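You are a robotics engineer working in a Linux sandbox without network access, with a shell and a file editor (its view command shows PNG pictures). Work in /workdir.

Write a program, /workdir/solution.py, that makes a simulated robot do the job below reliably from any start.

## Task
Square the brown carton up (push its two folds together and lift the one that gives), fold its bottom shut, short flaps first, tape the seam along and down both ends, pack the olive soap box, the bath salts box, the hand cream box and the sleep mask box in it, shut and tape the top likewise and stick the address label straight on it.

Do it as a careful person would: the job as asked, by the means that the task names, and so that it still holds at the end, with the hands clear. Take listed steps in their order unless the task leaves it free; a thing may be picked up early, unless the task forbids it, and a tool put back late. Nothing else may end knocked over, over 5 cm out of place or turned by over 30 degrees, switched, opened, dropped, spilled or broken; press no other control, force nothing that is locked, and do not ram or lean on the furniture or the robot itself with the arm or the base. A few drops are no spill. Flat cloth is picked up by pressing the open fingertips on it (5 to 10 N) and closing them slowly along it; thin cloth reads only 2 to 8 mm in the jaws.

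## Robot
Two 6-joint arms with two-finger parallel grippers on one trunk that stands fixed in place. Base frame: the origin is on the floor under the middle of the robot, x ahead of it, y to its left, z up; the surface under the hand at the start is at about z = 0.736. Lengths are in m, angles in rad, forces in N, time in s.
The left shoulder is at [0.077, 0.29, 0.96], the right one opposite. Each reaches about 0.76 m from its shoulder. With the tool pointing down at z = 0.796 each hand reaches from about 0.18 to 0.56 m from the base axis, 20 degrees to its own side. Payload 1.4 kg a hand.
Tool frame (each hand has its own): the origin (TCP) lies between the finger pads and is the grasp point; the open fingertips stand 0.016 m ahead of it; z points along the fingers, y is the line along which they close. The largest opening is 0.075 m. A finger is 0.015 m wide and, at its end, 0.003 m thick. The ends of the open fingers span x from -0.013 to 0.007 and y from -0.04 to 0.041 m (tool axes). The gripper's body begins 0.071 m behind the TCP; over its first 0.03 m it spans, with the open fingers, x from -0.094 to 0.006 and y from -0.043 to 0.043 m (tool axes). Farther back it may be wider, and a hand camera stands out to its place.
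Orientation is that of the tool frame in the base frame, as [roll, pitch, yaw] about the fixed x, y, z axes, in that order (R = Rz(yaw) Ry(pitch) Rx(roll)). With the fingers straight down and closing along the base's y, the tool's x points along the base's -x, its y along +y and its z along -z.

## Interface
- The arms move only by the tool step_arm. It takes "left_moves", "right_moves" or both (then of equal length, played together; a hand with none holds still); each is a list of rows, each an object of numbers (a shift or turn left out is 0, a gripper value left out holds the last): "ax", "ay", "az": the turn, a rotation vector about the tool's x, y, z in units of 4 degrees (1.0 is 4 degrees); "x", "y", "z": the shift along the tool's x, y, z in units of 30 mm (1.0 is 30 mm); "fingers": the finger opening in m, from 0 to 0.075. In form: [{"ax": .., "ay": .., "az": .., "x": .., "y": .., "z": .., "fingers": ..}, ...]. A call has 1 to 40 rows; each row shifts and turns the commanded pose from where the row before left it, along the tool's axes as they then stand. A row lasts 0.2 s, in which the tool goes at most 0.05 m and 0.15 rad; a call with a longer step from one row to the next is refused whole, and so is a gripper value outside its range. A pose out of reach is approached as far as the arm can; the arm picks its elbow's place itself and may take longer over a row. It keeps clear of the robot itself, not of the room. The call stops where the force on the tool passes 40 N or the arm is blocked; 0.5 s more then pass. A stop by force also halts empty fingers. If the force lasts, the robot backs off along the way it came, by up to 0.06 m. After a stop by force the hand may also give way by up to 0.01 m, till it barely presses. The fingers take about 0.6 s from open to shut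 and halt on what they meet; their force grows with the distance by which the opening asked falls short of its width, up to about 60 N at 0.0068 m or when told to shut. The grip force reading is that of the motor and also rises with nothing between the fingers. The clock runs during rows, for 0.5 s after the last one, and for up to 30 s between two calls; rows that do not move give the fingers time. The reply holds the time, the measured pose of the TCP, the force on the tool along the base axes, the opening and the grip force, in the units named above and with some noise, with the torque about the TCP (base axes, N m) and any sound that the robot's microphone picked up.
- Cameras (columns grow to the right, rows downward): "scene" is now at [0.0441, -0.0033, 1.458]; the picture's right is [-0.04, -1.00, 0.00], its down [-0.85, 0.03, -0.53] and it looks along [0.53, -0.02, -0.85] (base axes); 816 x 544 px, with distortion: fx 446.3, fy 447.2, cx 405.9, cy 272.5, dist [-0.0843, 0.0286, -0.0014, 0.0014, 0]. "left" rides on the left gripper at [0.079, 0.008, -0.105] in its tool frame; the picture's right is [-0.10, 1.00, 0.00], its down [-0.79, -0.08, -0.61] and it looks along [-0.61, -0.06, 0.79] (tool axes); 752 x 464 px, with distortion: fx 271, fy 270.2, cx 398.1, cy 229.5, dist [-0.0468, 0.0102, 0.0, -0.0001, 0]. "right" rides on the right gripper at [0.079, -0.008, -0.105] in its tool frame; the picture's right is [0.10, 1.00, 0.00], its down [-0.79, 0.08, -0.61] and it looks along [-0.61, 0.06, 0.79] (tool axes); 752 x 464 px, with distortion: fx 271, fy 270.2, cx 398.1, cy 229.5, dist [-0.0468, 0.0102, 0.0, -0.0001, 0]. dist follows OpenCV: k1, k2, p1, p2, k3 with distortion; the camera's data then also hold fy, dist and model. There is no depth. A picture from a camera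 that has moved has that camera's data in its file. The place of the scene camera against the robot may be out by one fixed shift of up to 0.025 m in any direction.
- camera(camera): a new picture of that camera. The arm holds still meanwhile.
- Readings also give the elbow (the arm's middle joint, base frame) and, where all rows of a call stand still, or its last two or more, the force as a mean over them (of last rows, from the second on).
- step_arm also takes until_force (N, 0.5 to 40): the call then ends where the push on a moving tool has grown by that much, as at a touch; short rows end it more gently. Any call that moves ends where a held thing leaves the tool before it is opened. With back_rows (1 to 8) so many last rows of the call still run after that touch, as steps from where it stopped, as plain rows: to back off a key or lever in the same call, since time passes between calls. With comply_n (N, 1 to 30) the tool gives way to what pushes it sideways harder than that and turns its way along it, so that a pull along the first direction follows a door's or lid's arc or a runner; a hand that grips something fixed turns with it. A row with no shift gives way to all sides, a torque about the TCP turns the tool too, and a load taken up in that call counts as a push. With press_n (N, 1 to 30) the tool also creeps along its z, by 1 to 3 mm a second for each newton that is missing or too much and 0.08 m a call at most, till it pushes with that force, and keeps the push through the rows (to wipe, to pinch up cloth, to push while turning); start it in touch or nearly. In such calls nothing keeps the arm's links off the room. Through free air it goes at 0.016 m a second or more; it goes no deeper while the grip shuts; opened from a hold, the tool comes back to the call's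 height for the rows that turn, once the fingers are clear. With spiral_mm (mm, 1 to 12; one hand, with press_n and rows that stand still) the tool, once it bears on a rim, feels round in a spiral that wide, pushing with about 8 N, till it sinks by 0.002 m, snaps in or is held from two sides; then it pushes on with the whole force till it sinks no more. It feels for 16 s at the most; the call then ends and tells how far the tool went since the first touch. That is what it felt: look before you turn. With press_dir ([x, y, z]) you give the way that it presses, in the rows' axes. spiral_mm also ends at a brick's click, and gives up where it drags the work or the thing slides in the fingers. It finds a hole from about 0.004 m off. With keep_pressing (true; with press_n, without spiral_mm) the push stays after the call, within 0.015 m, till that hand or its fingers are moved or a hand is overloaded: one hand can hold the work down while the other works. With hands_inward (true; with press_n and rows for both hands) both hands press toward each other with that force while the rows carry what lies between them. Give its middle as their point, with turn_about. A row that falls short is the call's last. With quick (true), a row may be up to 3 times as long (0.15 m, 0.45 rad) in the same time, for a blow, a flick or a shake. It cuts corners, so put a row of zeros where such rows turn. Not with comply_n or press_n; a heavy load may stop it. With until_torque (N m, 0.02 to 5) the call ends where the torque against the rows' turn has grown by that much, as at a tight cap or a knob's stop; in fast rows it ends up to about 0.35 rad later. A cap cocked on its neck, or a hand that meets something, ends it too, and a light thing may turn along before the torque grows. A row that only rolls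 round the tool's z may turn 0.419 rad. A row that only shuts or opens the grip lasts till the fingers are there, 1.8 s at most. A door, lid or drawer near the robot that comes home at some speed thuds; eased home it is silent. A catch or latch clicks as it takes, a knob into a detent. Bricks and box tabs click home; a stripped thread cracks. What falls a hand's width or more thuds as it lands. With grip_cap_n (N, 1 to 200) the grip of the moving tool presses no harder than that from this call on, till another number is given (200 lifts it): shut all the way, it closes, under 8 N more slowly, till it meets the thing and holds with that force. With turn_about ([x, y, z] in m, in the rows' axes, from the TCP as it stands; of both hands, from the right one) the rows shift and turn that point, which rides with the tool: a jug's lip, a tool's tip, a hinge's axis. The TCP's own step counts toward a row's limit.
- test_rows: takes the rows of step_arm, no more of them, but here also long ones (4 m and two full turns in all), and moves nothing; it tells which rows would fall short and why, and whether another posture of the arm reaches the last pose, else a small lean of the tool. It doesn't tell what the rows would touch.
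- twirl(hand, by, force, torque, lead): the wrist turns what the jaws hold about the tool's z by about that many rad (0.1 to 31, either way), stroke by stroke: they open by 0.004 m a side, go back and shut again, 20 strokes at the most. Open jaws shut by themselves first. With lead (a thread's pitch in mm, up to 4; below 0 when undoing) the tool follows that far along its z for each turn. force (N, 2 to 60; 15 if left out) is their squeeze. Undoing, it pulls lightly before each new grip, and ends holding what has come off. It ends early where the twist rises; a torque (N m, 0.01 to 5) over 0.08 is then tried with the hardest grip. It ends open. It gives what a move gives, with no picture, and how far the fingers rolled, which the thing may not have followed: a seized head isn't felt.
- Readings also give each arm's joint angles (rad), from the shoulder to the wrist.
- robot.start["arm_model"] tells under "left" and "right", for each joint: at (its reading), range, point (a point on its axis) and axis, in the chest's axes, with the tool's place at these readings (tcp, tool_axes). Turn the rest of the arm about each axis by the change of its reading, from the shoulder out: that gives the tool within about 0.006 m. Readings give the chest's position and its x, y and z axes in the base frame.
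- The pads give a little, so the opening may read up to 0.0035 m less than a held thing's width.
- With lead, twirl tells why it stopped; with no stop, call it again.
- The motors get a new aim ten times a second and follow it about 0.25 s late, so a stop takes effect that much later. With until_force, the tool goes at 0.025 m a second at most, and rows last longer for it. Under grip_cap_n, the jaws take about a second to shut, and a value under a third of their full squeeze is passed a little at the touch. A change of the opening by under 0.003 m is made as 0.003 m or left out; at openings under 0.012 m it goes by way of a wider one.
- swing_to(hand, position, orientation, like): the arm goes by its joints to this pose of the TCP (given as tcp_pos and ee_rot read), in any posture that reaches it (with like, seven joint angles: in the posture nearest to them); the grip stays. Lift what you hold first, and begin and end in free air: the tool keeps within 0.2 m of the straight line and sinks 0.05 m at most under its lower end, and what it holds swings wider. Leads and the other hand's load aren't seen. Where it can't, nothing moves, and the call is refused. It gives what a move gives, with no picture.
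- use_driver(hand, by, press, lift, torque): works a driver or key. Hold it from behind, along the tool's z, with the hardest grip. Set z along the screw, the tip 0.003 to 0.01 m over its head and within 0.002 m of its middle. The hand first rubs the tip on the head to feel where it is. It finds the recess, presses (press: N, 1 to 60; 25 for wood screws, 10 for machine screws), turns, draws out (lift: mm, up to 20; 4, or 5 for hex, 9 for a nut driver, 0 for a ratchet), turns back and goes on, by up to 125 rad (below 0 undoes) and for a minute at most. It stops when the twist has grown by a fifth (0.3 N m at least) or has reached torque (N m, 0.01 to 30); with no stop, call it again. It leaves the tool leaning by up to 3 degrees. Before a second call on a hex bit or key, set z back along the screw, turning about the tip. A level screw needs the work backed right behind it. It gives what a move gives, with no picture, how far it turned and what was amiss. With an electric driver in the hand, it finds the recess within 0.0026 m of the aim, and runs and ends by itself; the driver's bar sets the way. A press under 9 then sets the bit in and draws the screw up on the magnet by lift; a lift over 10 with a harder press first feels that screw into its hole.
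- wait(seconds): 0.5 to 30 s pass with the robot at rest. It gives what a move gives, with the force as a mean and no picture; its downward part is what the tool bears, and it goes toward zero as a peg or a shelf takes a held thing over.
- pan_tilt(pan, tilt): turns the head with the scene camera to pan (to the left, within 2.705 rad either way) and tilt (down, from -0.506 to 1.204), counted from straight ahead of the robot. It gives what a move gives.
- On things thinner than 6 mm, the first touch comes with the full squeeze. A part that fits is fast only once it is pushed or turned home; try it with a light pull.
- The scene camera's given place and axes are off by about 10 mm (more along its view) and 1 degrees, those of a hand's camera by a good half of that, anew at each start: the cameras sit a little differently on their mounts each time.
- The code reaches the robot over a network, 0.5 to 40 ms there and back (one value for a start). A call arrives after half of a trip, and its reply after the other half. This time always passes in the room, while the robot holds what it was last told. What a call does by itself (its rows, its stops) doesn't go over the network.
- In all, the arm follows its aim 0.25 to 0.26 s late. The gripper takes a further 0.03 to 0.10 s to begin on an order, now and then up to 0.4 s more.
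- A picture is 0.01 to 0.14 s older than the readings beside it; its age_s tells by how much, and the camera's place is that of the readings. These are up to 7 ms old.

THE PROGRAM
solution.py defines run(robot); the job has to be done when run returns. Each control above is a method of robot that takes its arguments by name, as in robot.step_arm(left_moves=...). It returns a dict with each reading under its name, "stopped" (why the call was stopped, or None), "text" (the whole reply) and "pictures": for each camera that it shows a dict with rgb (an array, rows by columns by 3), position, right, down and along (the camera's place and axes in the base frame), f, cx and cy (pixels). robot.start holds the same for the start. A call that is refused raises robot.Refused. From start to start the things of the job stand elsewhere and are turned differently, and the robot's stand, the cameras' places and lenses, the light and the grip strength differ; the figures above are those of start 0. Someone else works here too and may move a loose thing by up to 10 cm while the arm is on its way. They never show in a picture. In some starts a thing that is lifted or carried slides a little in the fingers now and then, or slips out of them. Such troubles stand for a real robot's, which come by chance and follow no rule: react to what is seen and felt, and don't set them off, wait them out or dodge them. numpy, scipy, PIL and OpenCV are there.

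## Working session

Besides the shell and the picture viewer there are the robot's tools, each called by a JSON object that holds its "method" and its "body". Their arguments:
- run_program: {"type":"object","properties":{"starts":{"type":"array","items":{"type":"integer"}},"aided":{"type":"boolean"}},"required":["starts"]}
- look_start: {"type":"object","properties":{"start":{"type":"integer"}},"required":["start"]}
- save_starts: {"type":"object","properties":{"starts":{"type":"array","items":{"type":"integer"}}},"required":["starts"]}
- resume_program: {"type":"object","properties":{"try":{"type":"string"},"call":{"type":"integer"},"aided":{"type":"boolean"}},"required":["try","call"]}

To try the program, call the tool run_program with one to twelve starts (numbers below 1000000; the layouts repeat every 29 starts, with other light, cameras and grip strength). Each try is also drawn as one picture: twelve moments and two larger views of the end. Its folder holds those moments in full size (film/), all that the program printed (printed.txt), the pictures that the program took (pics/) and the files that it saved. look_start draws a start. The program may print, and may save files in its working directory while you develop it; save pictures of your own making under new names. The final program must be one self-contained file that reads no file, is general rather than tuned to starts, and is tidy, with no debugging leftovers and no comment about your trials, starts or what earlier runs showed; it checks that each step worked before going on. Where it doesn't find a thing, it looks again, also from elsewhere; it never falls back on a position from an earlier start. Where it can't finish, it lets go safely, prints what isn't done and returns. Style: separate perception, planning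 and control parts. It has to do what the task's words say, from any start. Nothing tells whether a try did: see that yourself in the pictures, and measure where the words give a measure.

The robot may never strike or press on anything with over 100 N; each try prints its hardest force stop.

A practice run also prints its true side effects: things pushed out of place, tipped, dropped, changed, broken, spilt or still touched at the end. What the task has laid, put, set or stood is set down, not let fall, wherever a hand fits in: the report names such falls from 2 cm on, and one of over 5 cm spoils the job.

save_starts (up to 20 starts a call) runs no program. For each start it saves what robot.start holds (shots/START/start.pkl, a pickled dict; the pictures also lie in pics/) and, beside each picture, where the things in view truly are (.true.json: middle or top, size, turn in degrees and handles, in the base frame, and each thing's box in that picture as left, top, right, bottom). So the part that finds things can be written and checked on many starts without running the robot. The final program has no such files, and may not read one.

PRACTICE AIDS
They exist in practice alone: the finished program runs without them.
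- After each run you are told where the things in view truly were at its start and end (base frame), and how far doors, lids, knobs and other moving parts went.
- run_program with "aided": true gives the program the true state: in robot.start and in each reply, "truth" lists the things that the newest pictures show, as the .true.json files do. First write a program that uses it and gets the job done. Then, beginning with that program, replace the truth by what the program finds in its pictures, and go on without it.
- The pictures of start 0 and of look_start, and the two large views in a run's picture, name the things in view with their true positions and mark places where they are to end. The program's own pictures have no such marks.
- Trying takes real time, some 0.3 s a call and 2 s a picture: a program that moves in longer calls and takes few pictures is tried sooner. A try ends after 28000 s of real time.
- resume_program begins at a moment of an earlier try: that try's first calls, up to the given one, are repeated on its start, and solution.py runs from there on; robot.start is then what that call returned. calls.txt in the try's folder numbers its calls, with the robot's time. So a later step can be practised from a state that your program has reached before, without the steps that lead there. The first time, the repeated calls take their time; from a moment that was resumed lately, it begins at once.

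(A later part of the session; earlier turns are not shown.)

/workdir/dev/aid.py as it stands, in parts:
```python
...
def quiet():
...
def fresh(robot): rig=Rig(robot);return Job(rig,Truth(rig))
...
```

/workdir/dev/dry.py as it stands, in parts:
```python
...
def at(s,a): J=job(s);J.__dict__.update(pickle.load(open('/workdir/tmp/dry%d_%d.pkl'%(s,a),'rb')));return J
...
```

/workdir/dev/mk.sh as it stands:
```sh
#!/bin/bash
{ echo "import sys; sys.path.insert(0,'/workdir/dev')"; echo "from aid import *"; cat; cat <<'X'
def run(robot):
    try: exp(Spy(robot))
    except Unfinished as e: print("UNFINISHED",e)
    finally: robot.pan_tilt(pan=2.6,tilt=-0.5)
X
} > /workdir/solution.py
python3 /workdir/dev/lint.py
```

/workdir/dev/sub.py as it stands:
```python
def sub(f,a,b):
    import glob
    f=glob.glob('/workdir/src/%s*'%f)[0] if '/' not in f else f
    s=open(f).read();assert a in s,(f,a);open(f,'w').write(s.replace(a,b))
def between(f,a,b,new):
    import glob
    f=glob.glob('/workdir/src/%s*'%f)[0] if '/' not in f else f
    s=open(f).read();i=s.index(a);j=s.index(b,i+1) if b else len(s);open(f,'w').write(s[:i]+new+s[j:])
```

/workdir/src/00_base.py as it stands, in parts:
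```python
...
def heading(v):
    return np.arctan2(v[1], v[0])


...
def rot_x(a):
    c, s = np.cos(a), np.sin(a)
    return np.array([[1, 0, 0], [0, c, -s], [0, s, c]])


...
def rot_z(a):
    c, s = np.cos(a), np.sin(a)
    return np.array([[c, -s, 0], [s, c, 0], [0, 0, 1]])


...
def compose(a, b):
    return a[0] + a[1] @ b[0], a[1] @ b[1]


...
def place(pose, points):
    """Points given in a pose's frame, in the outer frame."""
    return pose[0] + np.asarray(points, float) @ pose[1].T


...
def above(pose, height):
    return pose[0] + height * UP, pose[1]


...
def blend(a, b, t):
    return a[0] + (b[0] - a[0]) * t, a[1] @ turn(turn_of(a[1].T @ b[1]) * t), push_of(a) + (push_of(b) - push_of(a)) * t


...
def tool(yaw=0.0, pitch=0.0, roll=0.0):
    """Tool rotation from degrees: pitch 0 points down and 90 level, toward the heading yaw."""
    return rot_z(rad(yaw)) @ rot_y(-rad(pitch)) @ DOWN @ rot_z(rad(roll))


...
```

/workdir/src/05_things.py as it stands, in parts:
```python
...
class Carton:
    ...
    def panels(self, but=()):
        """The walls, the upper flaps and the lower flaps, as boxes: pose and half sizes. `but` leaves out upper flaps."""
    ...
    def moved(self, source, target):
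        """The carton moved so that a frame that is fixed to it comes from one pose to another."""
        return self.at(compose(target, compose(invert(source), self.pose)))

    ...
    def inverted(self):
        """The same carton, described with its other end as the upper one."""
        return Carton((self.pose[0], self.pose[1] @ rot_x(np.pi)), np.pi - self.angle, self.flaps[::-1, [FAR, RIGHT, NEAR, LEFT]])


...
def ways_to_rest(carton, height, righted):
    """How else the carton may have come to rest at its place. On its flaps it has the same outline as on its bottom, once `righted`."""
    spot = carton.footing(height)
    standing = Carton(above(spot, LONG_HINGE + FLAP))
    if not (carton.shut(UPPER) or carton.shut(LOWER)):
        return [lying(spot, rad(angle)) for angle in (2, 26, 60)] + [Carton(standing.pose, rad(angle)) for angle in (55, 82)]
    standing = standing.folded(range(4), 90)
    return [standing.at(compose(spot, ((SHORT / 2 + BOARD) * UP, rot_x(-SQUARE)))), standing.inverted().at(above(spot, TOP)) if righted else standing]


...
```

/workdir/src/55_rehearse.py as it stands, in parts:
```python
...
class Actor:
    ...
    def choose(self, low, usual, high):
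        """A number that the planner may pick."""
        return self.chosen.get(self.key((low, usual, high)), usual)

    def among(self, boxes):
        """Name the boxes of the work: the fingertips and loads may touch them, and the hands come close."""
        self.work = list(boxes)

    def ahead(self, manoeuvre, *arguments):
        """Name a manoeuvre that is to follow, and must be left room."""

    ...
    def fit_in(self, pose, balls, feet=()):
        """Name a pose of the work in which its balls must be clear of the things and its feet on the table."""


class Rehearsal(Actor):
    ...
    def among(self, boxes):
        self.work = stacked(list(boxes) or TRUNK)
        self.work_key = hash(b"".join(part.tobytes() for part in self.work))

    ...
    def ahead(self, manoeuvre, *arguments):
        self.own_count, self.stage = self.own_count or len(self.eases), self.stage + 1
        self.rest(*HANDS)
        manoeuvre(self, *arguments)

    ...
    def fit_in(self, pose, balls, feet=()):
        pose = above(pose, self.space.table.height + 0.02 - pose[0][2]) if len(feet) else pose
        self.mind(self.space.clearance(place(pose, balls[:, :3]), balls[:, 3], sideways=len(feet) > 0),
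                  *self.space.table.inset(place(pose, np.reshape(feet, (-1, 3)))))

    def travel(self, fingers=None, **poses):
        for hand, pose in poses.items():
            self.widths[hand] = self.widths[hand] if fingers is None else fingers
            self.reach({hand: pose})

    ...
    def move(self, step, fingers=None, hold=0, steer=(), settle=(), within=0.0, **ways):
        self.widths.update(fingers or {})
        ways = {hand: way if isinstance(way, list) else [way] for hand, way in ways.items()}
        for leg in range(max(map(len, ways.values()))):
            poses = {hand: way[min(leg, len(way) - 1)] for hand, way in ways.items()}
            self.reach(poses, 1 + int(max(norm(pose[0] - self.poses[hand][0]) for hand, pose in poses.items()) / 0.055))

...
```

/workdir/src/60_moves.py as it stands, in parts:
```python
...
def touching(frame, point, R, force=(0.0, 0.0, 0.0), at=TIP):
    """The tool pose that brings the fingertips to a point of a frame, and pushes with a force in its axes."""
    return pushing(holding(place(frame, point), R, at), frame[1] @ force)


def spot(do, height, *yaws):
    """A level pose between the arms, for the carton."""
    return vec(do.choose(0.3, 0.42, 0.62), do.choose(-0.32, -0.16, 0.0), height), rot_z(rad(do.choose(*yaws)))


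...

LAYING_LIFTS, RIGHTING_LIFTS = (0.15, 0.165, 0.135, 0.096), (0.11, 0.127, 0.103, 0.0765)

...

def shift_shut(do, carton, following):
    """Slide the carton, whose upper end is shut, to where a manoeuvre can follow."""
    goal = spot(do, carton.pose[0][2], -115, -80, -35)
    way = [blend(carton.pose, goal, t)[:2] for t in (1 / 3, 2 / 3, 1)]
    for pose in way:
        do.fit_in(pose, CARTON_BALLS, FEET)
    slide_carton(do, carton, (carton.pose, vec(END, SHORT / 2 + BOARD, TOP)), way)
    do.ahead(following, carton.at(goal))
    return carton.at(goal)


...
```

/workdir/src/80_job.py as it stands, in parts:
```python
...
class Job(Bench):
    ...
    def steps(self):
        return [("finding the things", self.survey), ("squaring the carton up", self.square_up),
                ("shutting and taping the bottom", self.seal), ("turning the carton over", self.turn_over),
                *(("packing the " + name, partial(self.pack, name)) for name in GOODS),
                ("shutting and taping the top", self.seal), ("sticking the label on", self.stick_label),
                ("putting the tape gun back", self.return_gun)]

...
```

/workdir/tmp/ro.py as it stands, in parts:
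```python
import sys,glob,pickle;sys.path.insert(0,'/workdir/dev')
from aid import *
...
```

```bash
cd /workdir
cat > tmp/e.py <<'E'
import sys;sys.path.insert(0,'/workdir/dev')
from sub import *
between('60','LAYING_LIFTS, RIGHTING_LIFTS =','def shift_shut','''LAYING = vec(0.0, -0.012, -0.012), (0.15, 0.165, 0.135, 0.096)       # where the carton is pinched, and how high that point goes
RIGHTING = vec(0.0, -0.007, -0.022), (0.117, 0.13, 0.102, 0.0745)


def roll_over(do, carton, height, point, lifts, away=1):
    """Pinch the carton's end walls between the closed fingertips, and roll it a quarter turn away from the robot, or toward it.

    The pinch is a little off its centre of weight, so that it can slip only the way it is to go, and not too far."""
    R = {hand: rot_x(rad(do.choose(-10, 20, 50) + 45 * away)) @ tool(0, SIDE[hand] * do.choose(35, 50, 66), do.choose(-105, -90, -75)) for hand in HANDS}

    def tips(pose, gap, force, down=0.0):
        return {hand: touching(pose, -SIDE[hand] * (END + gap) * X, pose[1] @ R[hand], SIDE[hand] * force * X - down * pose[1][2]) for hand in HANDS}

    start = place(carton.pose, point * (1, away, 1)), rot_z(heading(carton.pose[1][:, 0]))
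    goal = spot(do, height, -115, -88, -60)
    way = [compose(blend((vec(*start[0][:2], height), start[1]), goal, t), (lift * UP, rot_x(-away * rad(angle))))
           for t, angle, lift in zip((0.4, 1, 1, 1), (10, 45, 80, 88), lifts)]
    do.among(carton.panels())
    do.travel(0.0, **tips(start, 0.025, 0))
    do.see("carton", carton)
    do.move(0.01, **tips(start, 0, 0))
    do.move(0.01, **tips(start, 0, 11))
    do.among([])
    for pose in way[:-1]:
        do.move(0.015, **tips(pose, 0, 11, -0.5))
    for gap, force, down in ((0, 11, 1.5), (0, 0, 0), (0.025, 0, 0)):
        do.move(0.01, **tips(way[-1], gap, force, down))
    carton = carton.moved(start, compose(goal, (lifts[-1] * UP, rot_x(-away * SQUARE))))
    do.fit_in(above(goal, 0.03), CARTON_BALLS, FEET)
    do.fit_in((place(carton.pose, -0.045 * UP), goal[1]), CARTON_BALLS, [(0.0, 0.05, 0.0)])
    return carton


def lay_down(do, carton, height):
    carton = roll_over(do, carton, height, *LAYING)
    do.ahead(roll_over, carton, height, *RIGHTING)
    return carton


def set_upright(do, carton, height, following):
    carton = roll_over(do, carton, height, *RIGHTING, -np.sign(carton.pose[1][2, 1])).inverted()
    do.ahead(following, carton)
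    return carton


''')
sub('05','''    return [standing.at(compose(spot, ((SHORT / 2 + BOARD) * UP, rot_x(-SQUARE)))), standing.inverted().at(above(spot, TOP)) if righted else standing]''',
'''    return [*(standing.at(compose(spot, ((SHORT / 2 + BOARD) * UP, rot_x(roll)))) for roll in (-SQUARE, SQUARE)[:1 + righted]),
            standing.inverted().at(above(spot, TOP)) if righted else standing]''')
E
cat dev/sub.py; python3 tmp/e.py; bash dev/mk.sh <<'E'
def exp(robot): quiet();steps(fresh(robot),attempts=4)
E
python3 dev/dry.py "[2,5]" 3 4 | cut -c1-400
```

```text
def sub(f,a,b):
    import glob
    f=glob.glob('/workdir/src/%s*'%f)[0] if '/' not in f else f
    s=open(f).read();assert a in s,(f,a);open(f,'w').write(s.replace(a,b))
def between(f,a,b,new):
    import glob
    f=glob.glob('/workdir/src/%s*'%f)[0] if '/' not in f else f
    s=open(f).read();i=s.index(a);j=s.index(b,i+1) if b else len(s);open(f,'w').write(s[:i]+new+s[j:])
5 ok sim 447 cpu 18 move_box*1
2 ok sim 461 cpu 30 shift_open*1 move_box*1
    set_upright(0.46 -0.14 -92) -2 try_packing:697 fit, 3 put_box:666 r.work [15s]
```

{"method": "run_program", "body": {"starts": [121,150,179,124,114,115,119,118,144,148], "aided": true}}

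```text
start 121: the program ran to its end; ended at 1493 s after 783 calls; force stops 0; side effects: supply cream was dropped, not set down; picture: runs/105_start121/film.png
truly, at the start (base frame, m): brown carton middle [0.502, -0.065, 0.738], turned -82.0 degrees; olive soap box middle [0.446, 0.149, 0.752], turned 52.0 degrees; brown carton inside top [0.458, -0.072, 0.819], turned -82.0 degrees; bath salts box middle [0.442, 0.331, 0.757], turned -39.0 degrees; hand cream box middle [0.545, 0.127, 0.752], turned 59.0 degrees; sleep mask box middle [0.636, 0.297, 0.75], turned -110.0 degrees; address label middle [0.663, 0.133, 0.811], turned -83.0 degrees; brown carton left bottom flap middle [0.411, -0.048, 0.744], turned to 0.0 degrees (shut 90.0, open 0.0); brown carton front bottom flap middle [0.412, -0.078, 0.738], turned to 0.0 degrees (shut 90.0, open 0.0); brown carton left wall middle [0.498, -0.036, 0.744], turned to 2.0 degrees (shut 90.0, open 0.0); brown carton back bottom flap middle [0.434, -0.237, 0.747], turned to 0.0 degrees (shut 90.0, open 0.0); brown carton back wall middle [0.524, -0.224, 0.747], turned to 178.0 degrees (shut 90.0, open 0.0); brown carton left top flap middle [0.585, -0.024, 0.744], turned to 0.0 degrees (shut 90.0, open 0.0); brown carton front top flap middle [0.593, -0.053, 0.738], turned to 0.0 degrees (shut 90.0, open 0.0); twine spool middle [0.547, 0.369, 0.783], turned -92.0 degrees; brown carton back top flap middle [0.615, -0.211, 0.747], turned to 0.0 degrees (shut 90.0, open 0.0)
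truly, at the end (base frame, m): brown carton middle [0.534, -0.177, 0.788], turned -74.0 degrees; address label middle [0.427, -0.208, 0.841], turned -164.0 degrees; brown carton right top flap middle [0.475, -0.269, 0.835], turned to 89.9 degrees (shut 90.0, open 0.0); brown carton right wall middle [0.487, -0.308, 0.788], turned to 89.3 degrees (shut 90.0, open 0.0); brown carton back top flap middle [0.417, -0.213, 0.839], turned to 90.2 degrees (shut 90.0, open 0.0); note pad middle [0.492, -0.699, 0.742], turned -100.0 degrees; brown carton back wall middle [0.378, -0.224, 0.788], turned to 90.7 degrees (shut 90.0, open 0.0); brown carton front top flap middle [0.495, -0.188, 0.839], turned to 90.2 degrees (shut 90.0, open 0.0); red tape gun middle [0.636, -0.448, 0.765], turned -4.0 degrees
truly, parts that move: brown carton left bottom flap turns from 90 (shut) to 0 (open) degrees: 0 at the start, -40.8 to 132.3 on the way, 89.7 at the end; brown carton front bottom flap turns from 90 (shut) to 0 (open) degrees: 0 at the start, -3.3 to 90.3 on the way, 90 at the end; brown carton left wall turns from 90 (shut) to 0 (open) degrees: 2 at the start, 2 to 131 on the way, 89.3 at the end; brown carton back bottom flap turns from 90 (shut) to 0 (open) degrees: 0 at the start, -1.4 to 90.3 on the way, 90 at the end; brown carton back wall turns from 90 (shut) to 0 (open) degrees: 178 at the start, 49 to 178 on the way, 90.7 at the end; brown carton left top flap turns from 90 (shut) to 0 (open) degrees: 0 at the start, -5.7 to 130.6 on the way, 89.9 at the end; brown carton front top flap turns from 90 (shut) to 0 (open) degrees: 0 at the start, -1.5 to 90.3 on the way, 90.2 at the end; brown carton back top flap turns from 90 (shut) to 0 (open) degrees: 0 at the start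, -3.3 to 90.3 on the way, 90.2 at the end
Trouble with packing the bath salts box: the bath salts box is not where it was.
Trouble with packing the hand cream box: the right hand has slipped or is caught.

start 150: the program ran to its end; ended at 1388 s after 760 calls; force stops 0; side effects: none; picture: runs/105_start150/film.png
truly, at the start (base frame, m): brown carton middle [0.502, -0.065, 0.738], turned -82.0 degrees; olive soap box middle [0.446, 0.149, 0.752], turned 52.0 degrees; brown carton inside top [0.458, -0.072, 0.819], turned -82.0 degrees; bath salts box middle [0.442, 0.331, 0.757], turned -39.0 degrees; hand cream box middle [0.545, 0.127, 0.752], turned 59.0 degrees; sleep mask box middle [0.636, 0.297, 0.75], turned -110.0 degrees; address label middle [0.663, 0.133, 0.811], turned -83.0 degrees; brown carton left bottom flap middle [0.411, -0.048, 0.744], turned to 0.0 degrees (shut 90.0, open 0.0); brown carton front bottom flap middle [0.412, -0.078, 0.738], turned to 0.0 degrees (shut 90.0, open 0.0); brown carton left wall middle [0.498, -0.036, 0.744], turned to 2.0 degrees (shut 90.0, open 0.0); brown carton back bottom flap middle [0.434, -0.237, 0.747], turned to 0.0 degrees (shut 90.0, open 0.0); twine spool middle [0.547, 0.369, 0.783], turned -92.0 degrees; brown carton back wall middle [0.524, -0.224, 0.747], turned to 178.0 degrees (shut 90.0, open 0.0); brown carton left top flap middle [0.585, -0.024, 0.744], turned to 0.0 degrees (shut 90.0, open 0.0); brown carton front top flap middle [0.593, -0.053, 0.738], turned to 0.0 degrees (shut 90.0, open 0.0); brown carton back top flap middle [0.615, -0.211, 0.747], turned to 0.0 degrees (shut 90.0, open 0.0)
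truly, at the end (base frame, m): brown carton middle [0.54, -0.135, 0.788], turned -58.0 degrees; address label middle [0.446, -0.2, 0.841], turned -147.0 degrees; brown carton right top flap middle [0.508, -0.24, 0.835], turned to 90.0 degrees (shut 90.0, open 0.0); brown carton back top flap middle [0.436, -0.202, 0.839], turned to 90.2 degrees (shut 90.0, open 0.0); note pad middle [0.492, -0.699, 0.742], turned -100.0 degrees; brown carton back wall middle [0.402, -0.223, 0.788], turned to 90.9 degrees (shut 90.0, open 0.0); brown carton right wall middle [0.53, -0.274, 0.788], turned to 89.1 degrees (shut 90.0, open 0.0); red tape gun middle [0.64, -0.448, 0.765], turned -4.0 degrees; brown carton front top flap middle [0.505, -0.157, 0.839], turned to 90.2 degrees (shut 90.0, open 0.0)
truly, parts that move: brown carton left bottom flap turns from 90 (shut) to 0 (open) degrees: 0 at the start, -40.4 to 130.9 on the way, 89.7 at the end; brown carton front bottom flap turns from 90 (shut) to 0 (open) degrees: 0 at the start, -3.1 to 90.3 on the way, 90 at the end; brown carton left wall turns from 90 (shut) to 0 (open) degrees: 2 at the start, 2 to 133.8 on the way, 89.1 at the end; brown carton back bottom flap turns from 90 (shut) to 0 (open) degrees: 0 at the start, -1.4 to 90.3 on the way, 90 at the end; brown carton back wall turns from 90 (shut) to 0 (open) degrees: 178 at the start, 46.2 to 178 on the way, 90.9 at the end; brown carton left top flap turns from 90 (shut) to 0 (open) degrees: 0 at the start, -3.3 to 125 on the way, 90 at the end; brown carton front top flap turns from 90 (shut) to 0 (open) degrees: 0 at the start, -2.6 to 90.3 on the way, 90.2 at the end; brown carton back top flap turns from 90 (shut) to 0 (open) degrees: 0 at the start, -3.1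 to 90.3 on the way, 90.2 at the end
Trouble with packing the bath salts box: the bath salts box is not where it was.

start 179: the program ran to its end; ended at 1618 s after 862 calls; force stops 0; side effects: none; picture: runs/105_start179/film.png
truly, at the start (base frame, m): brown carton middle [0.502, -0.065, 0.738], turned -82.0 degrees; olive soap box middle [0.446, 0.149, 0.752], turned 52.0 degrees; brown carton inside top [0.458, -0.071, 0.819], turned -82.0 degrees; bath salts box middle [0.442, 0.331, 0.757], turned -39.0 degrees; hand cream box middle [0.545, 0.127, 0.752], turned 59.0 degrees; sleep mask box middle [0.636, 0.297, 0.75], turned -110.0 degrees; address label middle [0.663, 0.133, 0.811], turned -83.0 degrees; brown carton left bottom flap middle [0.412, -0.048, 0.744], turned to 0.0 degrees (shut 90.0, open 0.0); brown carton front bottom flap middle [0.412, -0.078, 0.738], turned to 0.0 degrees (shut 90.0, open 0.0); brown carton left wall middle [0.498, -0.035, 0.744], turned to 2.0 degrees (shut 90.0, open 0.0); brown carton back bottom flap middle [0.434, -0.236, 0.747], turned to 0.0 degrees (shut 90.0, open 0.0); brown carton back wall middle [0.525, -0.224, 0.747], turned to 178.0 degrees (shut 90.0, open 0.0); brown carton left top flap middle [0.585, -0.023, 0.744], turned to 0.0 degrees (shut 90.0, open 0.0); brown carton front top flap middle [0.593, -0.053, 0.738], turned to 0.0 degrees (shut 90.0, open 0.0); brown carton back top flap middle [0.615, -0.211, 0.747], turned to 0.0 degrees (shut 90.0, open 0.0); twine spool middle [0.547, 0.37, 0.783], turned -92.0 degrees
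truly, at the end (base frame, m): brown carton middle [0.541, -0.148, 0.788], turned -59.0 degrees; address label middle [0.446, -0.205, 0.841], turned -148.0 degrees; brown carton right top flap middle [0.507, -0.251, 0.835], turned to 90.0 degrees (shut 90.0, open 0.0); brown carton back top flap middle [0.436, -0.211, 0.839], turned to 90.3 degrees (shut 90.0, open 0.0); brown carton back wall middle [0.401, -0.232, 0.788], turned to 90.2 degrees (shut 90.0, open 0.0); note pad middle [0.492, -0.699, 0.742], turned -100.0 degrees; brown carton right wall middle [0.528, -0.286, 0.788], turned to 89.8 degrees (shut 90.0, open 0.0); brown carton front top flap middle [0.506, -0.169, 0.839], turned to 90.2 degrees (shut 90.0, open 0.0); red tape gun middle [0.641, -0.449, 0.765], turned -3.0 degrees
truly, parts that move: brown carton left bottom flap turns from 90 (shut) to 0 (open) degrees: 0 at the start, -40.4 to 131 on the way, 89.7 at the end; brown carton front bottom flap turns from 90 (shut) to 0 (open) degrees: 0 at the start, -1 to 90.3 on the way, 90 at the end; brown carton left wall turns from 90 (shut) to 0 (open) degrees: 2 at the start, 2 to 134.2 on the way, 89.8 at the end; brown carton back bottom flap turns from 90 (shut) to 0 (open) degrees: 0 at the start, -1.5 to 90.3 on the way, 90 at the end; brown carton back wall turns from 90 (shut) to 0 (open) degrees: 178 at the start, 45.8 to 178 on the way, 90.2 at the end; brown carton left top flap turns from 90 (shut) to 0 (open) degrees: 0 at the start, -0.7 to 128.4 on the way, 90 at the end; brown carton front top flap turns from 90 (shut) to 0 (open) degrees: 0 at the start, -1.7 to 90.3 on the way, 90.2 at the end; brown carton back top flap turns from 90 (shut) to 0 (open) degrees: 0 at the start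, -2.9 to 90.3 on the way, 90.3 at the end
Trouble with packing the olive soap box: an arm was stopped: stopped in row 4 (right hand): the held thing left the tool; the comm
Trouble with packing the olive soap box: the olive soap box is not where it was.
Trouble with packing the sleep mask box: an arm was stopped: stopped in row 3 (right hand): the held thing left the tool; the comm

start 124: the program ran to its end; ended at 1308 s after 724 calls; force stops 0; side effects: none; picture: runs/105_start124/film.png
truly, at the start (base frame, m): brown carton middle [0.426, -0.206, 0.742], turned -73.0 degrees; olive soap box middle [0.433, 0.027, 0.755], turned 14.0 degrees; brown carton inside top [0.383, -0.219, 0.824], turned -73.0 degrees; bath salts box middle [0.295, -0.012, 0.76], turned -39.0 degrees; hand cream box middle [0.298, 0.099, 0.755], turned 53.0 degrees; sleep mask box middle [0.481, 0.177, 0.753], turned -131.0 degrees; address label middle [0.584, 0.041, 0.816], turned -110.0 degrees; brown carton left bottom flap middle [0.334, -0.202, 0.749], turned to 0.0 degrees (shut 90.0, open 0.0); brown carton front bottom flap middle [0.339, -0.232, 0.742], turned to 0.0 degrees (shut 90.0, open 0.0); brown carton left wall middle [0.417, -0.177, 0.749], turned to 2.0 degrees (shut 90.0, open 0.0); brown carton back bottom flap middle [0.385, -0.385, 0.752], turned to 0.0 degrees (shut 90.0, open 0.0); twine spool middle [0.392, 0.285, 0.781], turned -88.0 degrees; brown carton back wall middle [0.472, -0.359, 0.752], turned to 178.0 degrees (shut 90.0, open 0.0); brown carton left top flap middle [0.501, -0.152, 0.749], turned to 0.0 degrees (shut 90.0, open 0.0); brown carton front top flap middle [0.513, -0.179, 0.742], turned to 0.0 degrees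 (shut 90.0, open 0.0); brown carton back top flap middle [0.56, -0.332, 0.752], turned to 0.0 degrees (shut 90.0, open 0.0)
truly, at the end (base frame, m): brown carton middle [0.503, -0.141, 0.793], turned -61.0 degrees; address label middle [0.41, -0.201, 0.845], turned -149.0 degrees; red tape gun middle [0.512, -0.552, 0.769], turned -8.0 degrees; brown carton right top flap middle [0.467, -0.244, 0.84], turned to 90.0 degrees (shut 90.0, open 0.0); brown carton back top flap middle [0.397, -0.203, 0.843], turned to 90.2 degrees (shut 90.0, open 0.0); brown carton right wall middle [0.487, -0.279, 0.793], turned to 89.1 degrees (shut 90.0, open 0.0); brown carton back wall middle [0.362, -0.223, 0.793], turned to 90.9 degrees (shut 90.0, open 0.0); note pad middle [0.412, -0.785, 0.746], turned -96.0 degrees; brown carton front top flap middle [0.468, -0.161, 0.843], turned to 90.2 degrees (shut 90.0, open 0.0); brown carton left top flap middle [0.398, -0.12, 0.84], turned to 90.0 degrees (shut 90.0, open 0.0)
truly, parts that move: brown carton left bottom flap turns from 90 (shut) to 0 (open) degrees: 0 at the start, -49.1 to 134.4 on the way, 89.7 at the end; brown carton front bottom flap turns from 90 (shut) to 0 (open) degrees: 0 at the start, -3.6 to 90.3 on the way, 90 at the end; brown carton left wall turns from 90 (shut) to 0 (open) degrees: 2 at the start, 2 to 130.3 on the way, 89.1 at the end; brown carton back bottom flap turns from 90 (shut) to 0 (open) degrees: 0 at the start, -1.7 to 90.3 on the way, 90 at the end; brown carton back wall turns from 90 (shut) to 0 (open) degrees: 178 at the start, 49.7 to 178 on the way, 90.9 at the end; brown carton left top flap turns from 90 (shut) to 0 (open) degrees: 0 at the start, -1.4 to 129.4 on the way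, 90 at the end; brown carton front top flap turns from 90 (shut) to 0 (open) degrees: 0 at the start, 0 to 90.3 on the way, 90.2 at the end; brown carton back top flap turns from 90 (shut) to 0 (open) degrees: 0 at the start, -2.8 to 90.3 on the way, 90.2 at the end

start 114: the program ran to its end; ended at 1311 s after 725 calls; force stops 0; side effects: none; picture: runs/105_start114/film.png
truly, at the start (base frame, m): brown carton middle [0.491, -0.218, 0.735], turned -114.0 degrees; olive soap box middle [0.293, 0.009, 0.75], turned -36.0 degrees; brown carton inside top [0.45, -0.2, 0.817], turned -114.0 degrees; bath salts box middle [0.297, 0.198, 0.755], turned 178.0 degrees; hand cream box middle [0.438, 0.024, 0.75], turned -84.0 degrees; sleep mask box middle [0.428, 0.132, 0.747], turned 9.0 degrees; address label middle [0.547, 0.047, 0.809], turned -119.0 degrees; brown carton front bottom flap middle [0.407, -0.181, 0.735], turned to 0.0 degrees (shut 90.0, open 0.0); brown carton left bottom flap middle [0.422, -0.155, 0.742], turned to 0.0 degrees (shut 90.0, open 0.0); brown carton back bottom flap middle [0.343, -0.328, 0.745], turned to 0.0 degrees (shut 90.0, open 0.0); twine spool middle [0.396, 0.257, 0.779], turned -91.0 degrees; brown carton right bottom flap middle [0.335, -0.357, 0.738], turned to -0.0 degrees (shut 90.0, open 0.0); brown carton left wall middle [0.503, -0.19, 0.742], turned to 2.0 degrees (shut 90.0, open 0.0); brown carton back wall middle [0.427, -0.364, 0.745], turned to 178.0 degrees (shut 90.0, open 0.0); label feeder middle [0.57, 0.035, 0.771], turned -119.0 degrees; brown carton left top flap middle [0.583, -0.225, 0.742], turned to 0.0 degrees (shut 90.0, open 0.0)
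truly, at the end (base frame, m): brown carton middle [0.494, -0.107, 0.786], turned -55.0 degrees; address label middle [0.404, -0.17, 0.838], turned -144.0 degrees; red tape gun middle [0.511, -0.594, 0.762], turned 0.0 degrees; brown carton right top flap middle [0.468, -0.213, 0.833], turned to 89.9 degrees (shut 90.0, open 0.0); brown carton back top flap middle [0.394, -0.179, 0.836], turned to 90.2 degrees (shut 90.0, open 0.0); brown carton right wall middle [0.491, -0.246, 0.786], turned to 89.2 degrees (shut 90.0, open 0.0); brown carton back wall middle [0.361, -0.202, 0.786], turned to 90.8 degrees (shut 90.0, open 0.0); note pad middle [0.361, -0.812, 0.739], turned -99.0 degrees
truly, parts that move: brown carton front bottom flap turns from 90 (shut) to 0 (open) degrees: 0 at the start, -3.8 to 90.3 on the way, 90 at the end; brown carton left bottom flap turns from 90 (shut) to 0 (open) degrees: 0 at the start, -44.2 to 129.6 on the way, 89.7 at the end; brown carton back bottom flap turns from 90 (shut) to 0 (open) degrees: 0 at the start, -1.6 to 90.3 on the way, 90 at the end; brown carton right bottom flap turns from 90 (shut) to 0 (open) degrees: -0 at the start, -5.7 to 130.6 on the way, 89.7 at the end; brown carton left wall turns from 90 (shut) to 0 (open) degrees: 2 at the start, 2 to 134.1 on the way, 89.2 at the end; brown carton back wall turns from 90 (shut) to 0 (open) degrees: 178 at the start, 45.9 to 178 on the way, 90.8 at the end; brown carton left top flap turns from 90 (shut) to 0 (open) degrees: 0 at the start, -1.5 to 127.9 on the way, 89.9 at the end; brown carton front top flap turns from 90 (shut) to 0 (open) degrees: 0 at the start, -2.5 to 90.3 on the way, 90.2 at the end

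start 115: the program ran to its end; ended at 1390 s after 730 calls; force stops 0; side effects: sleep mask box was let fall 3 cm into its place; picture: runs/105_start115/film.png
truly, at the start (base frame, m): brown carton middle [0.471, -0.213, 0.744], turned -80.0 degrees; olive soap box middle [0.5, 0.076, 0.758], turned 79.0 degrees; brown carton inside top [0.427, -0.22, 0.826], turned -80.0 degrees; bath salts box middle [0.37, -0.016, 0.763], turned -117.0 degrees; hand cream box middle [0.474, -0.027, 0.758], turned 146.0 degrees; sleep mask box middle [0.72, 0.098, 0.756], turned 148.0 degrees; address label middle [0.595, -0.009, 0.818], turned -97.0 degrees; brown carton front bottom flap middle [0.381, -0.228, 0.744], turned to 0.0 degrees (shut 90.0, open 0.0); brown carton left bottom flap middle [0.379, -0.198, 0.751], turned to 0.0 degrees (shut 90.0, open 0.0); brown carton back bottom flap middle [0.407, -0.386, 0.754], turned to 0.0 degrees (shut 90.0, open 0.0); brown carton left wall middle [0.466, -0.183, 0.751], turned to 2.0 degrees (shut 90.0, open 0.0); brown carton back wall middle [0.497, -0.37, 0.754], turned to 178.0 degrees (shut 90.0, open 0.0); brown carton left top flap middle [0.552, -0.168, 0.751], turned to 0.0 degrees (shut 90.0, open 0.0); brown carton front top flap middle [0.561, -0.198, 0.744], turned to 0.0 degrees (shut 90.0, open 0.0); brown carton back top flap middle [0.588, -0.355, 0.754], turned to 0.0 degrees (shut 90.0, open 0.0); twine spool middle [0.508, 0.288, 0.789], turned -95.0 degrees
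truly, at the end (base frame, m): brown carton middle [0.469, -0.224, 0.795], turned -84.0 degrees; address label middle [0.356, -0.24, 0.847], turned -173.0 degrees; brown carton right top flap middle [0.395, -0.304, 0.842], turned to 90.0 degrees (shut 90.0, open 0.0); brown carton right wall middle [0.4, -0.345, 0.795], turned to 89.6 degrees (shut 90.0, open 0.0); red tape gun middle [0.514, -0.556, 0.771], turned 17.0 degrees; brown carton back top flap middle [0.347, -0.238, 0.845], turned to 90.3 degrees (shut 90.0, open 0.0); brown carton front top flap middle [0.429, -0.229, 0.845], turned to 90.2 degrees (shut 90.0, open 0.0); brown carton back wall middle [0.307, -0.242, 0.795], turned to 90.4 degrees (shut 90.0, open 0.0); brown carton left top flap middle [0.381, -0.163, 0.842], turned to 90.0 degrees (shut 90.0, open 0.0); note pad middle [0.414, -0.778, 0.748], turned -103.0 degrees
truly, parts that move: brown carton front bottom flap turns from 90 (shut) to 0 (open) degrees: 0 at the start, -3.5 to 90.3 on the way, 90 at the end; brown carton left bottom flap turns from 90 (shut) to 0 (open) degrees: 0 at the start, -42.9 to 134.4 on the way, 89.7 at the end; brown carton back bottom flap turns from 90 (shut) to 0 (open) degrees: 0 at the start, -1.7 to 90.3 on the way, 90 at the end; brown carton left wall turns from 90 (shut) to 0 (open) degrees: 2 at the start, 2 to 133.8 on the way, 89.6 at the end; brown carton back wall turns from 90 (shut) to 0 (open) degrees: 178 at the start, 46.2 to 178 on the way, 90.4 at the end; brown carton left top flap turns from 90 (shut) to 0 (open) degrees: 0 at the start, -3.1 to 132.8 on the way, 90 at the end; brown carton front top flap turns from 90 (shut) to 0 (open) degrees: 0 at the start, -1.5 to 90.3 on the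 way, 90.2 at the end; brown carton back top flap turns from 90 (shut) to 0 (open) degrees: 0 at the start, -3.3 to 90.3 on the way, 90.3 at the end

start 119: the program ran to its end; ended at 877 s after 495 calls; force stops 0; side effects: none; picture: runs/105_start119/film.png
truly, at the start (base frame, m): olive soap box middle [0.38, 0.002, 0.749], turned 7.0 degrees; brown carton inside top [0.358, -0.271, 0.819], turned -98.0 degrees; bath salts box middle [0.526, 0.123, 0.754], turned 6.0 degrees; hand cream box middle [0.365, -0.089, 0.749], turned 144.0 degrees; sleep mask box middle [0.411, 0.133, 0.748], turned 153.0 degrees; address label middle [0.631, -0.038, 0.81], turned -83.0 degrees; brown carton left bottom flap middle [0.32, -0.235, 0.744], turned to 0.0 degrees (shut 90.0, open 0.0); brown carton front bottom flap middle [0.312, -0.264, 0.737], turned to 0.0 degrees (shut 90.0, open 0.0); brown carton left wall middle [0.407, -0.247, 0.744], turned to 2.0 degrees (shut 90.0, open 0.0); brown carton back bottom flap middle [0.29, -0.423, 0.747], turned to 0.0 degrees (shut 90.0, open 0.0); twine spool middle [0.481, 0.225, 0.777], turned -96.0 degrees; brown carton back wall middle [0.381, -0.435, 0.747], turned to 178.0 degrees (shut 90.0, open 0.0); brown carton left top flap middle [0.493, -0.259, 0.744], turned to 0.0 degrees (shut 90.0, open 0.0); brown carton front top flap middle [0.493, -0.289, 0.737], turned to 0.0 degrees (shut 90.0, open 0.0); brown carton back top flap middle [0.471, -0.448, 0.747], turned to 0.0 degrees (shut 90.0, open 0.0); red tape gun middle [0.433, -0.627, 0.764], turned 5.0 degrees
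truly, at the end (base frame, m): brown carton middle [0.326, -0.244, 0.867], turned -64.0 degrees; olive soap box middle [0.365, 0.253, 0.749], turned 51.0 degrees; brown carton inside top [0.399, -0.208, 0.911], turned -64.0 degrees; bath salts box middle [0.526, 0.123, 0.754], turned 6.0 degrees; hand cream box middle [0.324, 0.144, 0.749], turned 83.0 degrees; sleep mask box middle [0.411, 0.133, 0.748], turned 153.0 degrees; address label middle [0.631, -0.038, 0.81], turned -83.0 degrees; brown carton right bottom flap middle [0.431, -0.272, 0.914], turned to 89.9 degrees (shut 90.0, open 0.0); brown carton right wall middle [0.449, -0.308, 0.867], turned to 89.9 degrees (shut 90.0, open 0.0); brown carton front bottom flap middle [0.362, -0.226, 0.917], turned to 90.2 degrees (shut 90.0, open 0.0); red tape gun middle [0.478, -0.592, 0.764], turned 41.0 degrees; brown carton right top flap middle [0.448, -0.308, 0.779], turned to 0.6 degrees (shut 90.0, open 0.0); brown carton back bottom flap middle [0.436, -0.19, 0.917], turned to 90.1 degrees (shut 90.0, open 0.0); brown carton front top flap middle [0.327, -0.243, 0.775], turned to 1.2 degrees (shut 90.0, open 0.0); brown carton left bottom flap middle [0.368, -0.144, 0.914], turned to 89.9 degrees (shut 90.0, open 0.0); brown carton back wall middle [0.473, -0.172, 0.867], turned to 90.1 degrees (shut 90.0, open 0.0)
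truly, parts that move: brown carton left bottom flap turns from 90 (shut) to 0 (open) degrees: 0 at the start, -48.1 to 123.3 on the way, 89.9 at the end; brown carton front bottom flap turns from 90 (shut) to 0 (open) degrees: 0 at the start, -2.8 to 90.3 on the way, 90.2 at the end; brown carton left wall turns from 90 (shut) to 0 (open) degrees: 2 at the start, 2 to 135 on the way, 89.9 at the end; brown carton back bottom flap turns from 90 (shut) to 0 (open) degrees: 0 at the start, -2 to 90.3 on the way, 90.1 at the end; brown carton back wall turns from 90 (shut) to 0 (open) degrees: 178 at the start, 45 to 178 on the way, 90.1 at the end; brown carton left top flap turns from 90 (shut) to 0 (open) degrees: 0 at the start, -0.5 to 0 on the way, -0.5 at the end; brown carton front top flap turns from 90 (shut) to 0 (open) degrees: 0 at the start, 0 to 7 on the way, 1.2 at the end; brown carton back top flap turns from 90 (shut) to 0 (open) degrees: 0 at the start, -0.9 to 5.9 on the way, -0.9 at the end
Trouble with shutting and taping the bottom: the tape gun in the hand is not to be seen.
Trouble with shutting and taping the bottom: the left hand has slipped or is caught.
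Trouble with shutting and taping the bottom: the tape does not hold all the way.
Trouble with shutting and taping the bottom: the arms have no room for it.

start 118: the program ran to its end; ended at 1539 s after 886 calls; force stops 0; side effects: none; picture: runs/105_start118/film.png
truly, at the start (base frame, m): brown carton middle [0.534, -0.117, 0.742], turned -97.0 degrees; olive soap box middle [0.438, 0.153, 0.756], turned 140.0 degrees; brown carton inside top [0.489, -0.112, 0.824], turned -97.0 degrees; bath salts box middle [0.462, 0.265, 0.761], turned -42.0 degrees; hand cream box middle [0.529, 0.102, 0.756], turned -77.0 degrees; sleep mask box middle [0.625, 0.31, 0.754], turned -54.0 degrees; address label middle [0.644, 0.173, 0.816], turned -111.0 degrees; brown carton front bottom flap middle [0.443, -0.106, 0.742], turned to 0.0 degrees (shut 90.0, open 0.0); brown carton left bottom flap middle [0.451, -0.077, 0.749], turned to 0.0 degrees (shut 90.0, open 0.0); brown carton back bottom flap middle [0.423, -0.265, 0.752], turned to 0.0 degrees (shut 90.0, open 0.0); brown carton right bottom flap middle [0.423, -0.295, 0.745], turned to -0.0 degrees (shut 90.0, open 0.0); brown carton left wall middle [0.537, -0.087, 0.749], turned to 2.0 degrees (shut 90.0, open 0.0); brown carton back wall middle [0.514, -0.276, 0.752], turned to 178.0 degrees (shut 90.0, open 0.0); twine spool middle [0.523, 0.396, 0.783], turned -86.0 degrees; brown carton left top flap middle [0.624, -0.098, 0.749], turned to 0.0 degrees (shut 90.0, open 0.0); brown carton front top flap middle [0.624, -0.129, 0.742], turned to 0.0 degrees (shut 90.0, open 0.0)
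truly, at the end (base frame, m): brown carton middle [0.551, -0.174, 0.793], turned -77.0 degrees; address label middle [0.437, -0.204, 0.845], turned -166.0 degrees; brown carton right top flap middle [0.487, -0.263, 0.84], turned to 90.0 degrees (shut 90.0, open 0.0); brown carton right wall middle [0.496, -0.303, 0.793], turned to 89.1 degrees (shut 90.0, open 0.0); brown carton back top flap middle [0.431, -0.204, 0.843], turned to 90.2 degrees (shut 90.0, open 0.0); brown carton back wall middle [0.392, -0.213, 0.793], turned to 90.9 degrees (shut 90.0, open 0.0); brown carton front top flap middle [0.511, -0.183, 0.843], turned to 90.2 degrees (shut 90.0, open 0.0); note pad middle [0.588, -0.672, 0.747], turned -94.0 degrees
truly, parts that move: brown carton front bottom flap turns from 90 (shut) to 0 (open) degrees: 0 at the start, -3.1 to 90.3 on the way, 90 at the end; brown carton left bottom flap turns from 90 (shut) to 0 (open) degrees: 0 at the start, -40.3 to 133.4 on the way, 89.7 at the end; brown carton back bottom flap turns from 90 (shut) to 0 (open) degrees: 0 at the start, -1.4 to 90.3 on the way, 90 at the end; brown carton right bottom flap turns from 90 (shut) to 0 (open) degrees: -0 at the start, -5.5 to 131.2 on the way, 89.7 at the end; brown carton left wall turns from 90 (shut) to 0 (open) degrees: 2 at the start, 2 to 133.7 on the way, 89.1 at the end; brown carton back wall turns from 90 (shut) to 0 (open) degrees: 178 at the start, 46.3 to 178 on the way, 90.9 at the end; brown carton left top flap turns from 90 (shut) to 0 (open) degrees: 0 at the start, -1.5 to 136 on the way, 90 at the end; brown carton front top flap turns from 90 (shut) to 0 (open) degrees: 0 at the start, -1.5 to 90.3 on the way, 90.2 at the end
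Trouble with shutting and taping the bottom: the right hand has slipped or is caught.

start 144: the program ran to its end; ended at 1455 s after 766 calls; force stops 0; side effects: none; picture: runs/105_start144/film.png
truly, at the start (base frame, m): brown carton middle [0.471, -0.213, 0.744], turned -80.0 degrees; olive soap box middle [0.5, 0.076, 0.758], turned 79.0 degrees; brown carton inside top [0.427, -0.22, 0.826], turned -80.0 degrees; bath salts box middle [0.37, -0.016, 0.763], turned -117.0 degrees; hand cream box middle [0.474, -0.027, 0.758], turned 146.0 degrees; sleep mask box middle [0.72, 0.098, 0.756], turned 148.0 degrees; address label middle [0.595, -0.009, 0.818], turned -97.0 degrees; brown carton left bottom flap middle [0.379, -0.198, 0.751], turned to 0.0 degrees (shut 90.0, open 0.0); brown carton front bottom flap middle [0.381, -0.228, 0.744], turned to 0.0 degrees (shut 90.0, open 0.0); brown carton left wall middle [0.466, -0.183, 0.751], turned to 2.0 degrees (shut 90.0, open 0.0); brown carton back bottom flap middle [0.407, -0.386, 0.754], turned to 0.0 degrees (shut 90.0, open 0.0); twine spool middle [0.508, 0.288, 0.789], turned -95.0 degrees; brown carton back wall middle [0.497, -0.37, 0.754], turned to 178.0 degrees (shut 90.0, open 0.0); brown carton left top flap middle [0.552, -0.168, 0.751], turned to 0.0 degrees (shut 90.0, open 0.0); brown carton front top flap middle [0.561, -0.198, 0.744], turned to 0.0 degrees (shut 90.0, open 0.0); brown carton back top flap middle [0.588, -0.355, 0.754], turned to 0.0 degrees (shut 90.0, open 0.0)
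truly, at the end (base frame, m): brown carton middle [0.478, -0.211, 0.795], turned -82.0 degrees; address label middle [0.365, -0.225, 0.847], turned -171.0 degrees; brown carton right top flap middle [0.407, -0.294, 0.842], turned to 90.0 degrees (shut 90.0, open 0.0); brown carton right wall middle [0.413, -0.335, 0.795], turned to 89.0 degrees (shut 90.0, open 0.0); red tape gun middle [0.512, -0.556, 0.771], turned 17.0 degrees; brown carton back top flap middle [0.357, -0.231, 0.845], turned to 90.3 degrees (shut 90.0, open 0.0); brown carton front top flap middle [0.438, -0.217, 0.845], turned to 90.2 degrees (shut 90.0, open 0.0); brown carton back wall middle [0.316, -0.237, 0.795], turned to 91.0 degrees (shut 90.0, open 0.0); note pad middle [0.414, -0.778, 0.748], turned -103.0 degrees; brown carton left top flap middle [0.388, -0.153, 0.842], turned to 90.0 degrees (shut 90.0, open 0.0)
truly, parts that move: brown carton left bottom flap turns from 90 (shut) to 0 (open) degrees: 0 at the start, -41.6 to 132.4 on the way, 89.7 at the end; brown carton front bottom flap turns from 90 (shut) to 0 (open) degrees: 0 at the start, -3.1 to 90.3 on the way, 90 at the end; brown carton left wall turns from 90 (shut) to 0 (open) degrees: 2 at the start, 2 to 131 on the way, 89 at the end; brown carton back bottom flap turns from 90 (shut) to 0 (open) degrees: 0 at the start, -1.7 to 90.3 on the way, 90 at the end; brown carton back wall turns from 90 (shut) to 0 (open) degrees: 178 at the start, 49 to 178 on the way, 91 at the end; brown carton left top flap turns from 90 (shut) to 0 (open) degrees: 0 at the start, -2.2 to 132 on the way, 90 at the end; brown carton front top flap turns from 90 (shut) to 0 (open) degrees: 0 at the start, 0 to 90.3 on the way, 90.2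 at the end; brown carton back top flap turns from 90 (shut) to 0 (open) degrees: 0 at the start, -2.6 to 90.3 on the way, 90.3 at the end

start 148: the program ran to its end; ended at 1417 s after 754 calls; force stops 0; side effects: none; picture: runs/105_start148/film.png
truly, at the start (base frame, m): brown carton middle [0.402, -0.277, 0.737], turned -98.0 degrees; olive soap box middle [0.38, 0.002, 0.749], turned 7.0 degrees; brown carton inside top [0.358, -0.271, 0.819], turned -98.0 degrees; bath salts box middle [0.526, 0.123, 0.754], turned 6.0 degrees; hand cream box middle [0.365, -0.089, 0.749], turned 144.0 degrees; sleep mask box middle [0.411, 0.133, 0.748], turned 153.0 degrees; address label middle [0.631, -0.038, 0.81], turned -83.0 degrees; brown carton left bottom flap middle [0.32, -0.235, 0.744], turned to 0.0 degrees (shut 90.0, open 0.0); brown carton front bottom flap middle [0.312, -0.264, 0.737], turned to 0.0 degrees (shut 90.0, open 0.0); brown carton left wall middle [0.407, -0.247, 0.744], turned to 2.0 degrees (shut 90.0, open 0.0); brown carton back bottom flap middle [0.29, -0.423, 0.747], turned to 0.0 degrees (shut 90.0, open 0.0); brown carton back wall middle [0.381, -0.435, 0.747], turned to 178.0 degrees (shut 90.0, open 0.0); brown carton left top flap middle [0.493, -0.259, 0.744], turned to 0.0 degrees (shut 90.0, open 0.0); brown carton front top flap middle [0.493, -0.289, 0.737], turned to 0.0 degrees (shut 90.0, open 0.0); brown carton back top flap middle [0.471, -0.448, 0.747], turned to 0.0 degrees (shut 90.0, open 0.0); twine spool middle [0.481, 0.225, 0.777], turned -96.0 degrees
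truly, at the end (base frame, m): brown carton middle [0.441, -0.186, 0.788], turned -81.0 degrees; address label middle [0.329, -0.203, 0.84], turned -171.0 degrees; brown carton right top flap middle [0.371, -0.271, 0.834], turned to 90.0 degrees (shut 90.0, open 0.0); red tape gun middle [0.433, -0.628, 0.764], turned 5.0 degrees; brown carton right wall middle [0.378, -0.311, 0.788], turned to 89.2 degrees (shut 90.0, open 0.0); brown carton back top flap middle [0.319, -0.208, 0.838], turned to 90.3 degrees (shut 90.0, open 0.0); brown carton front top flap middle [0.4, -0.193, 0.838], turned to 90.2 degrees (shut 90.0, open 0.0); brown carton back wall middle [0.279, -0.214, 0.788], turned to 90.8 degrees (shut 90.0, open 0.0); brown carton left top flap middle [0.349, -0.13, 0.834], turned to 90.0 degrees (shut 90.0, open 0.0); note pad middle [0.353, -0.838, 0.741], turned -104.0 degrees
truly, parts that move: brown carton left bottom flap turns from 90 (shut) to 0 (open) degrees: 0 at the start, -49.3 to 132.6 on the way, 89.7 at the end; brown carton front bottom flap turns from 90 (shut) to 0 (open) degrees: 0 at the start, -2.8 to 90.3 on the way, 90 at the end; brown carton left wall turns from 90 (shut) to 0 (open) degrees: 2 at the start, 2 to 134.3 on the way, 89.2 at the end; brown carton back bottom flap turns from 90 (shut) to 0 (open) degrees: 0 at the start, -2 to 90.3 on the way, 90 at the end; brown carton back wall turns from 90 (shut) to 0 (open) degrees: 178 at the start, 45.7 to 178 on the way, 90.8 at the end; brown carton left top flap turns from 90 (shut) to 0 (open) degrees: 0 at the start, -3.6 to 131.3 on the way, 90 at the end; brown carton front top flap turns from 90 (shut) to 0 (open) degrees: 0 at the start, -3.7 to 90.3 on the way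, 90.2 at the end; brown carton back top flap turns from 90 (shut) to 0 (open) degrees: 0 at the start, -2.3 to 90.3 on the way, 90.3 at the end
Trouble with squaring the carton up: the hand cream box is not where it was.
```

```bash
cd /workdir; cp -r src keep/src_105; python3 tmp/ro.py '105_*' | cut -d'|' -f2; grep -n -B12 -A4 'Trouble with shut' runs/105_start119/log.txt | cut -c1-200 | tail -50
```

```text
 90(-6,-22)(-4,-23) 99(-6,-21)(-5,-23) 134 170 180 180
 90(-8,-21)(-4,-18) 99(-9,-21)(-4,-24) 136 171 180 180
 90(-8,-21)(-5,-25) 98(-9,-21)(-7,-25) 174 182 180 180
start119 
 90(-9,-21)(-8,-20) 98(-9,-22)(-7,-20) 135 170 180 180
 90(-6,-18)(-7,-19) 100(-6,-19)(-10,-12) 133 167 180 180
 90(-10,-20)(-6,-23) 99(-11,-20)(-6,-24) 154 189 180 180
 90(-7,-24)(-7,-20) 100(-8,-24)(-7,-21) 136 171 180 180
 90(-8,-24)(-3,-22) 99(-8,-24)(-3,-22) 140 176 180 180
 90(-10,-20)(-5,-23) 99(-10,-21)(-5,-23) 135 170 180 180
2-> #54 open_up (0.40 -0.34 -98) -1 lift_and_shear:151 l.self
3-> #89 move_box (0.36 0.25 50) 
4-> #112 move_box (0.32 0.14 -98) 
5-> #136 stand_up (0.37 -0.12 -78) 
6-  #145 stopped in row 3 (left hand): the held thing left the tool; the commanded pose is now the measured one
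7-== step 2 at call 179 t 343 cpu 88
8-> #179 move_gun (0.46 -0.58 43) 
9-> #194 tuck (0.38 -0.11 -87) 
10-> #216 fold (0.42 -0.16 -55) 
11-#240 carton d[5 -4 0] r[0 0 -1] th88 up[57 80 -2 72] lo[0 0 0 0] ERR d[1 -1 -3] r[0 1 -1] th1 up[14 -4 -1 -17] lo[-1 0 -1 0] ag0.64
12-> #255 tape (0.42 -0.16 -56) 
13-#269 gun_grip d[-6 0 5] r[0 5 0] FAILED
14:Trouble with shutting and taping the bottom: the tape gun in the hand is not to be seen.
15-> #299 shift_open (0.40 -0.18 -63) 
16-> #313 tape (0.40 -0.19 -64) 
17-#326 gun_grip d[2 0 0] r[0 -1 0] ERR d[3 -1 -6] r[0 -3 0]
18-  #333 stopped in row 5 (left hand): the held thing left the tool; the commanded pose is now the measured one
19:Trouble with shutting and taping the bottom: the left hand has slipped or is caught.
20-> #366 shift_open (0.40 -0.19 -62) -4 lay_gun:390 r.things, -3 tape:469 r.things
21-> #381 tape (0.40 -0.19 -63) -4 lay_gun:390 r.things, -3 tape:469 r.things
22-#395 gun_grip d[1 0 0] r[0 -1 0] ERR d[4 0 -5] r[0 -2 0]
23-  #408 heard: rip
24-  #413 heard: snap, rip
25-  #414 heard: rip
26-  #418 heard: rip, rip
27-  #419 heard: rip, rip
28-  #420 heard: rip
29-  #422 heard: rip
30-  #426 heard: rip
31-  #428 heard: rip
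32-  #429 heard: snap
33-tape shares [0.17, 1.0, 1.0]
34:Trouble with shutting and taping the bottom: the tape does not hold all the way.
35-tape shares [0.17, 1.0, 1.0]
36-> #469 shift_shut (0.40 -0.21 -64) -12 lay_gun:390 r.things, -9 tape:469 r.things
37-> #491 tape (0.40 -0.21 -64) -12 lay_gun:390 r.things, -9 tape:469 r.things
38:Trouble with shutting and taping the bottom: the arms have no room for it.
39-== step end at call 494 t 864 cpu 293
```

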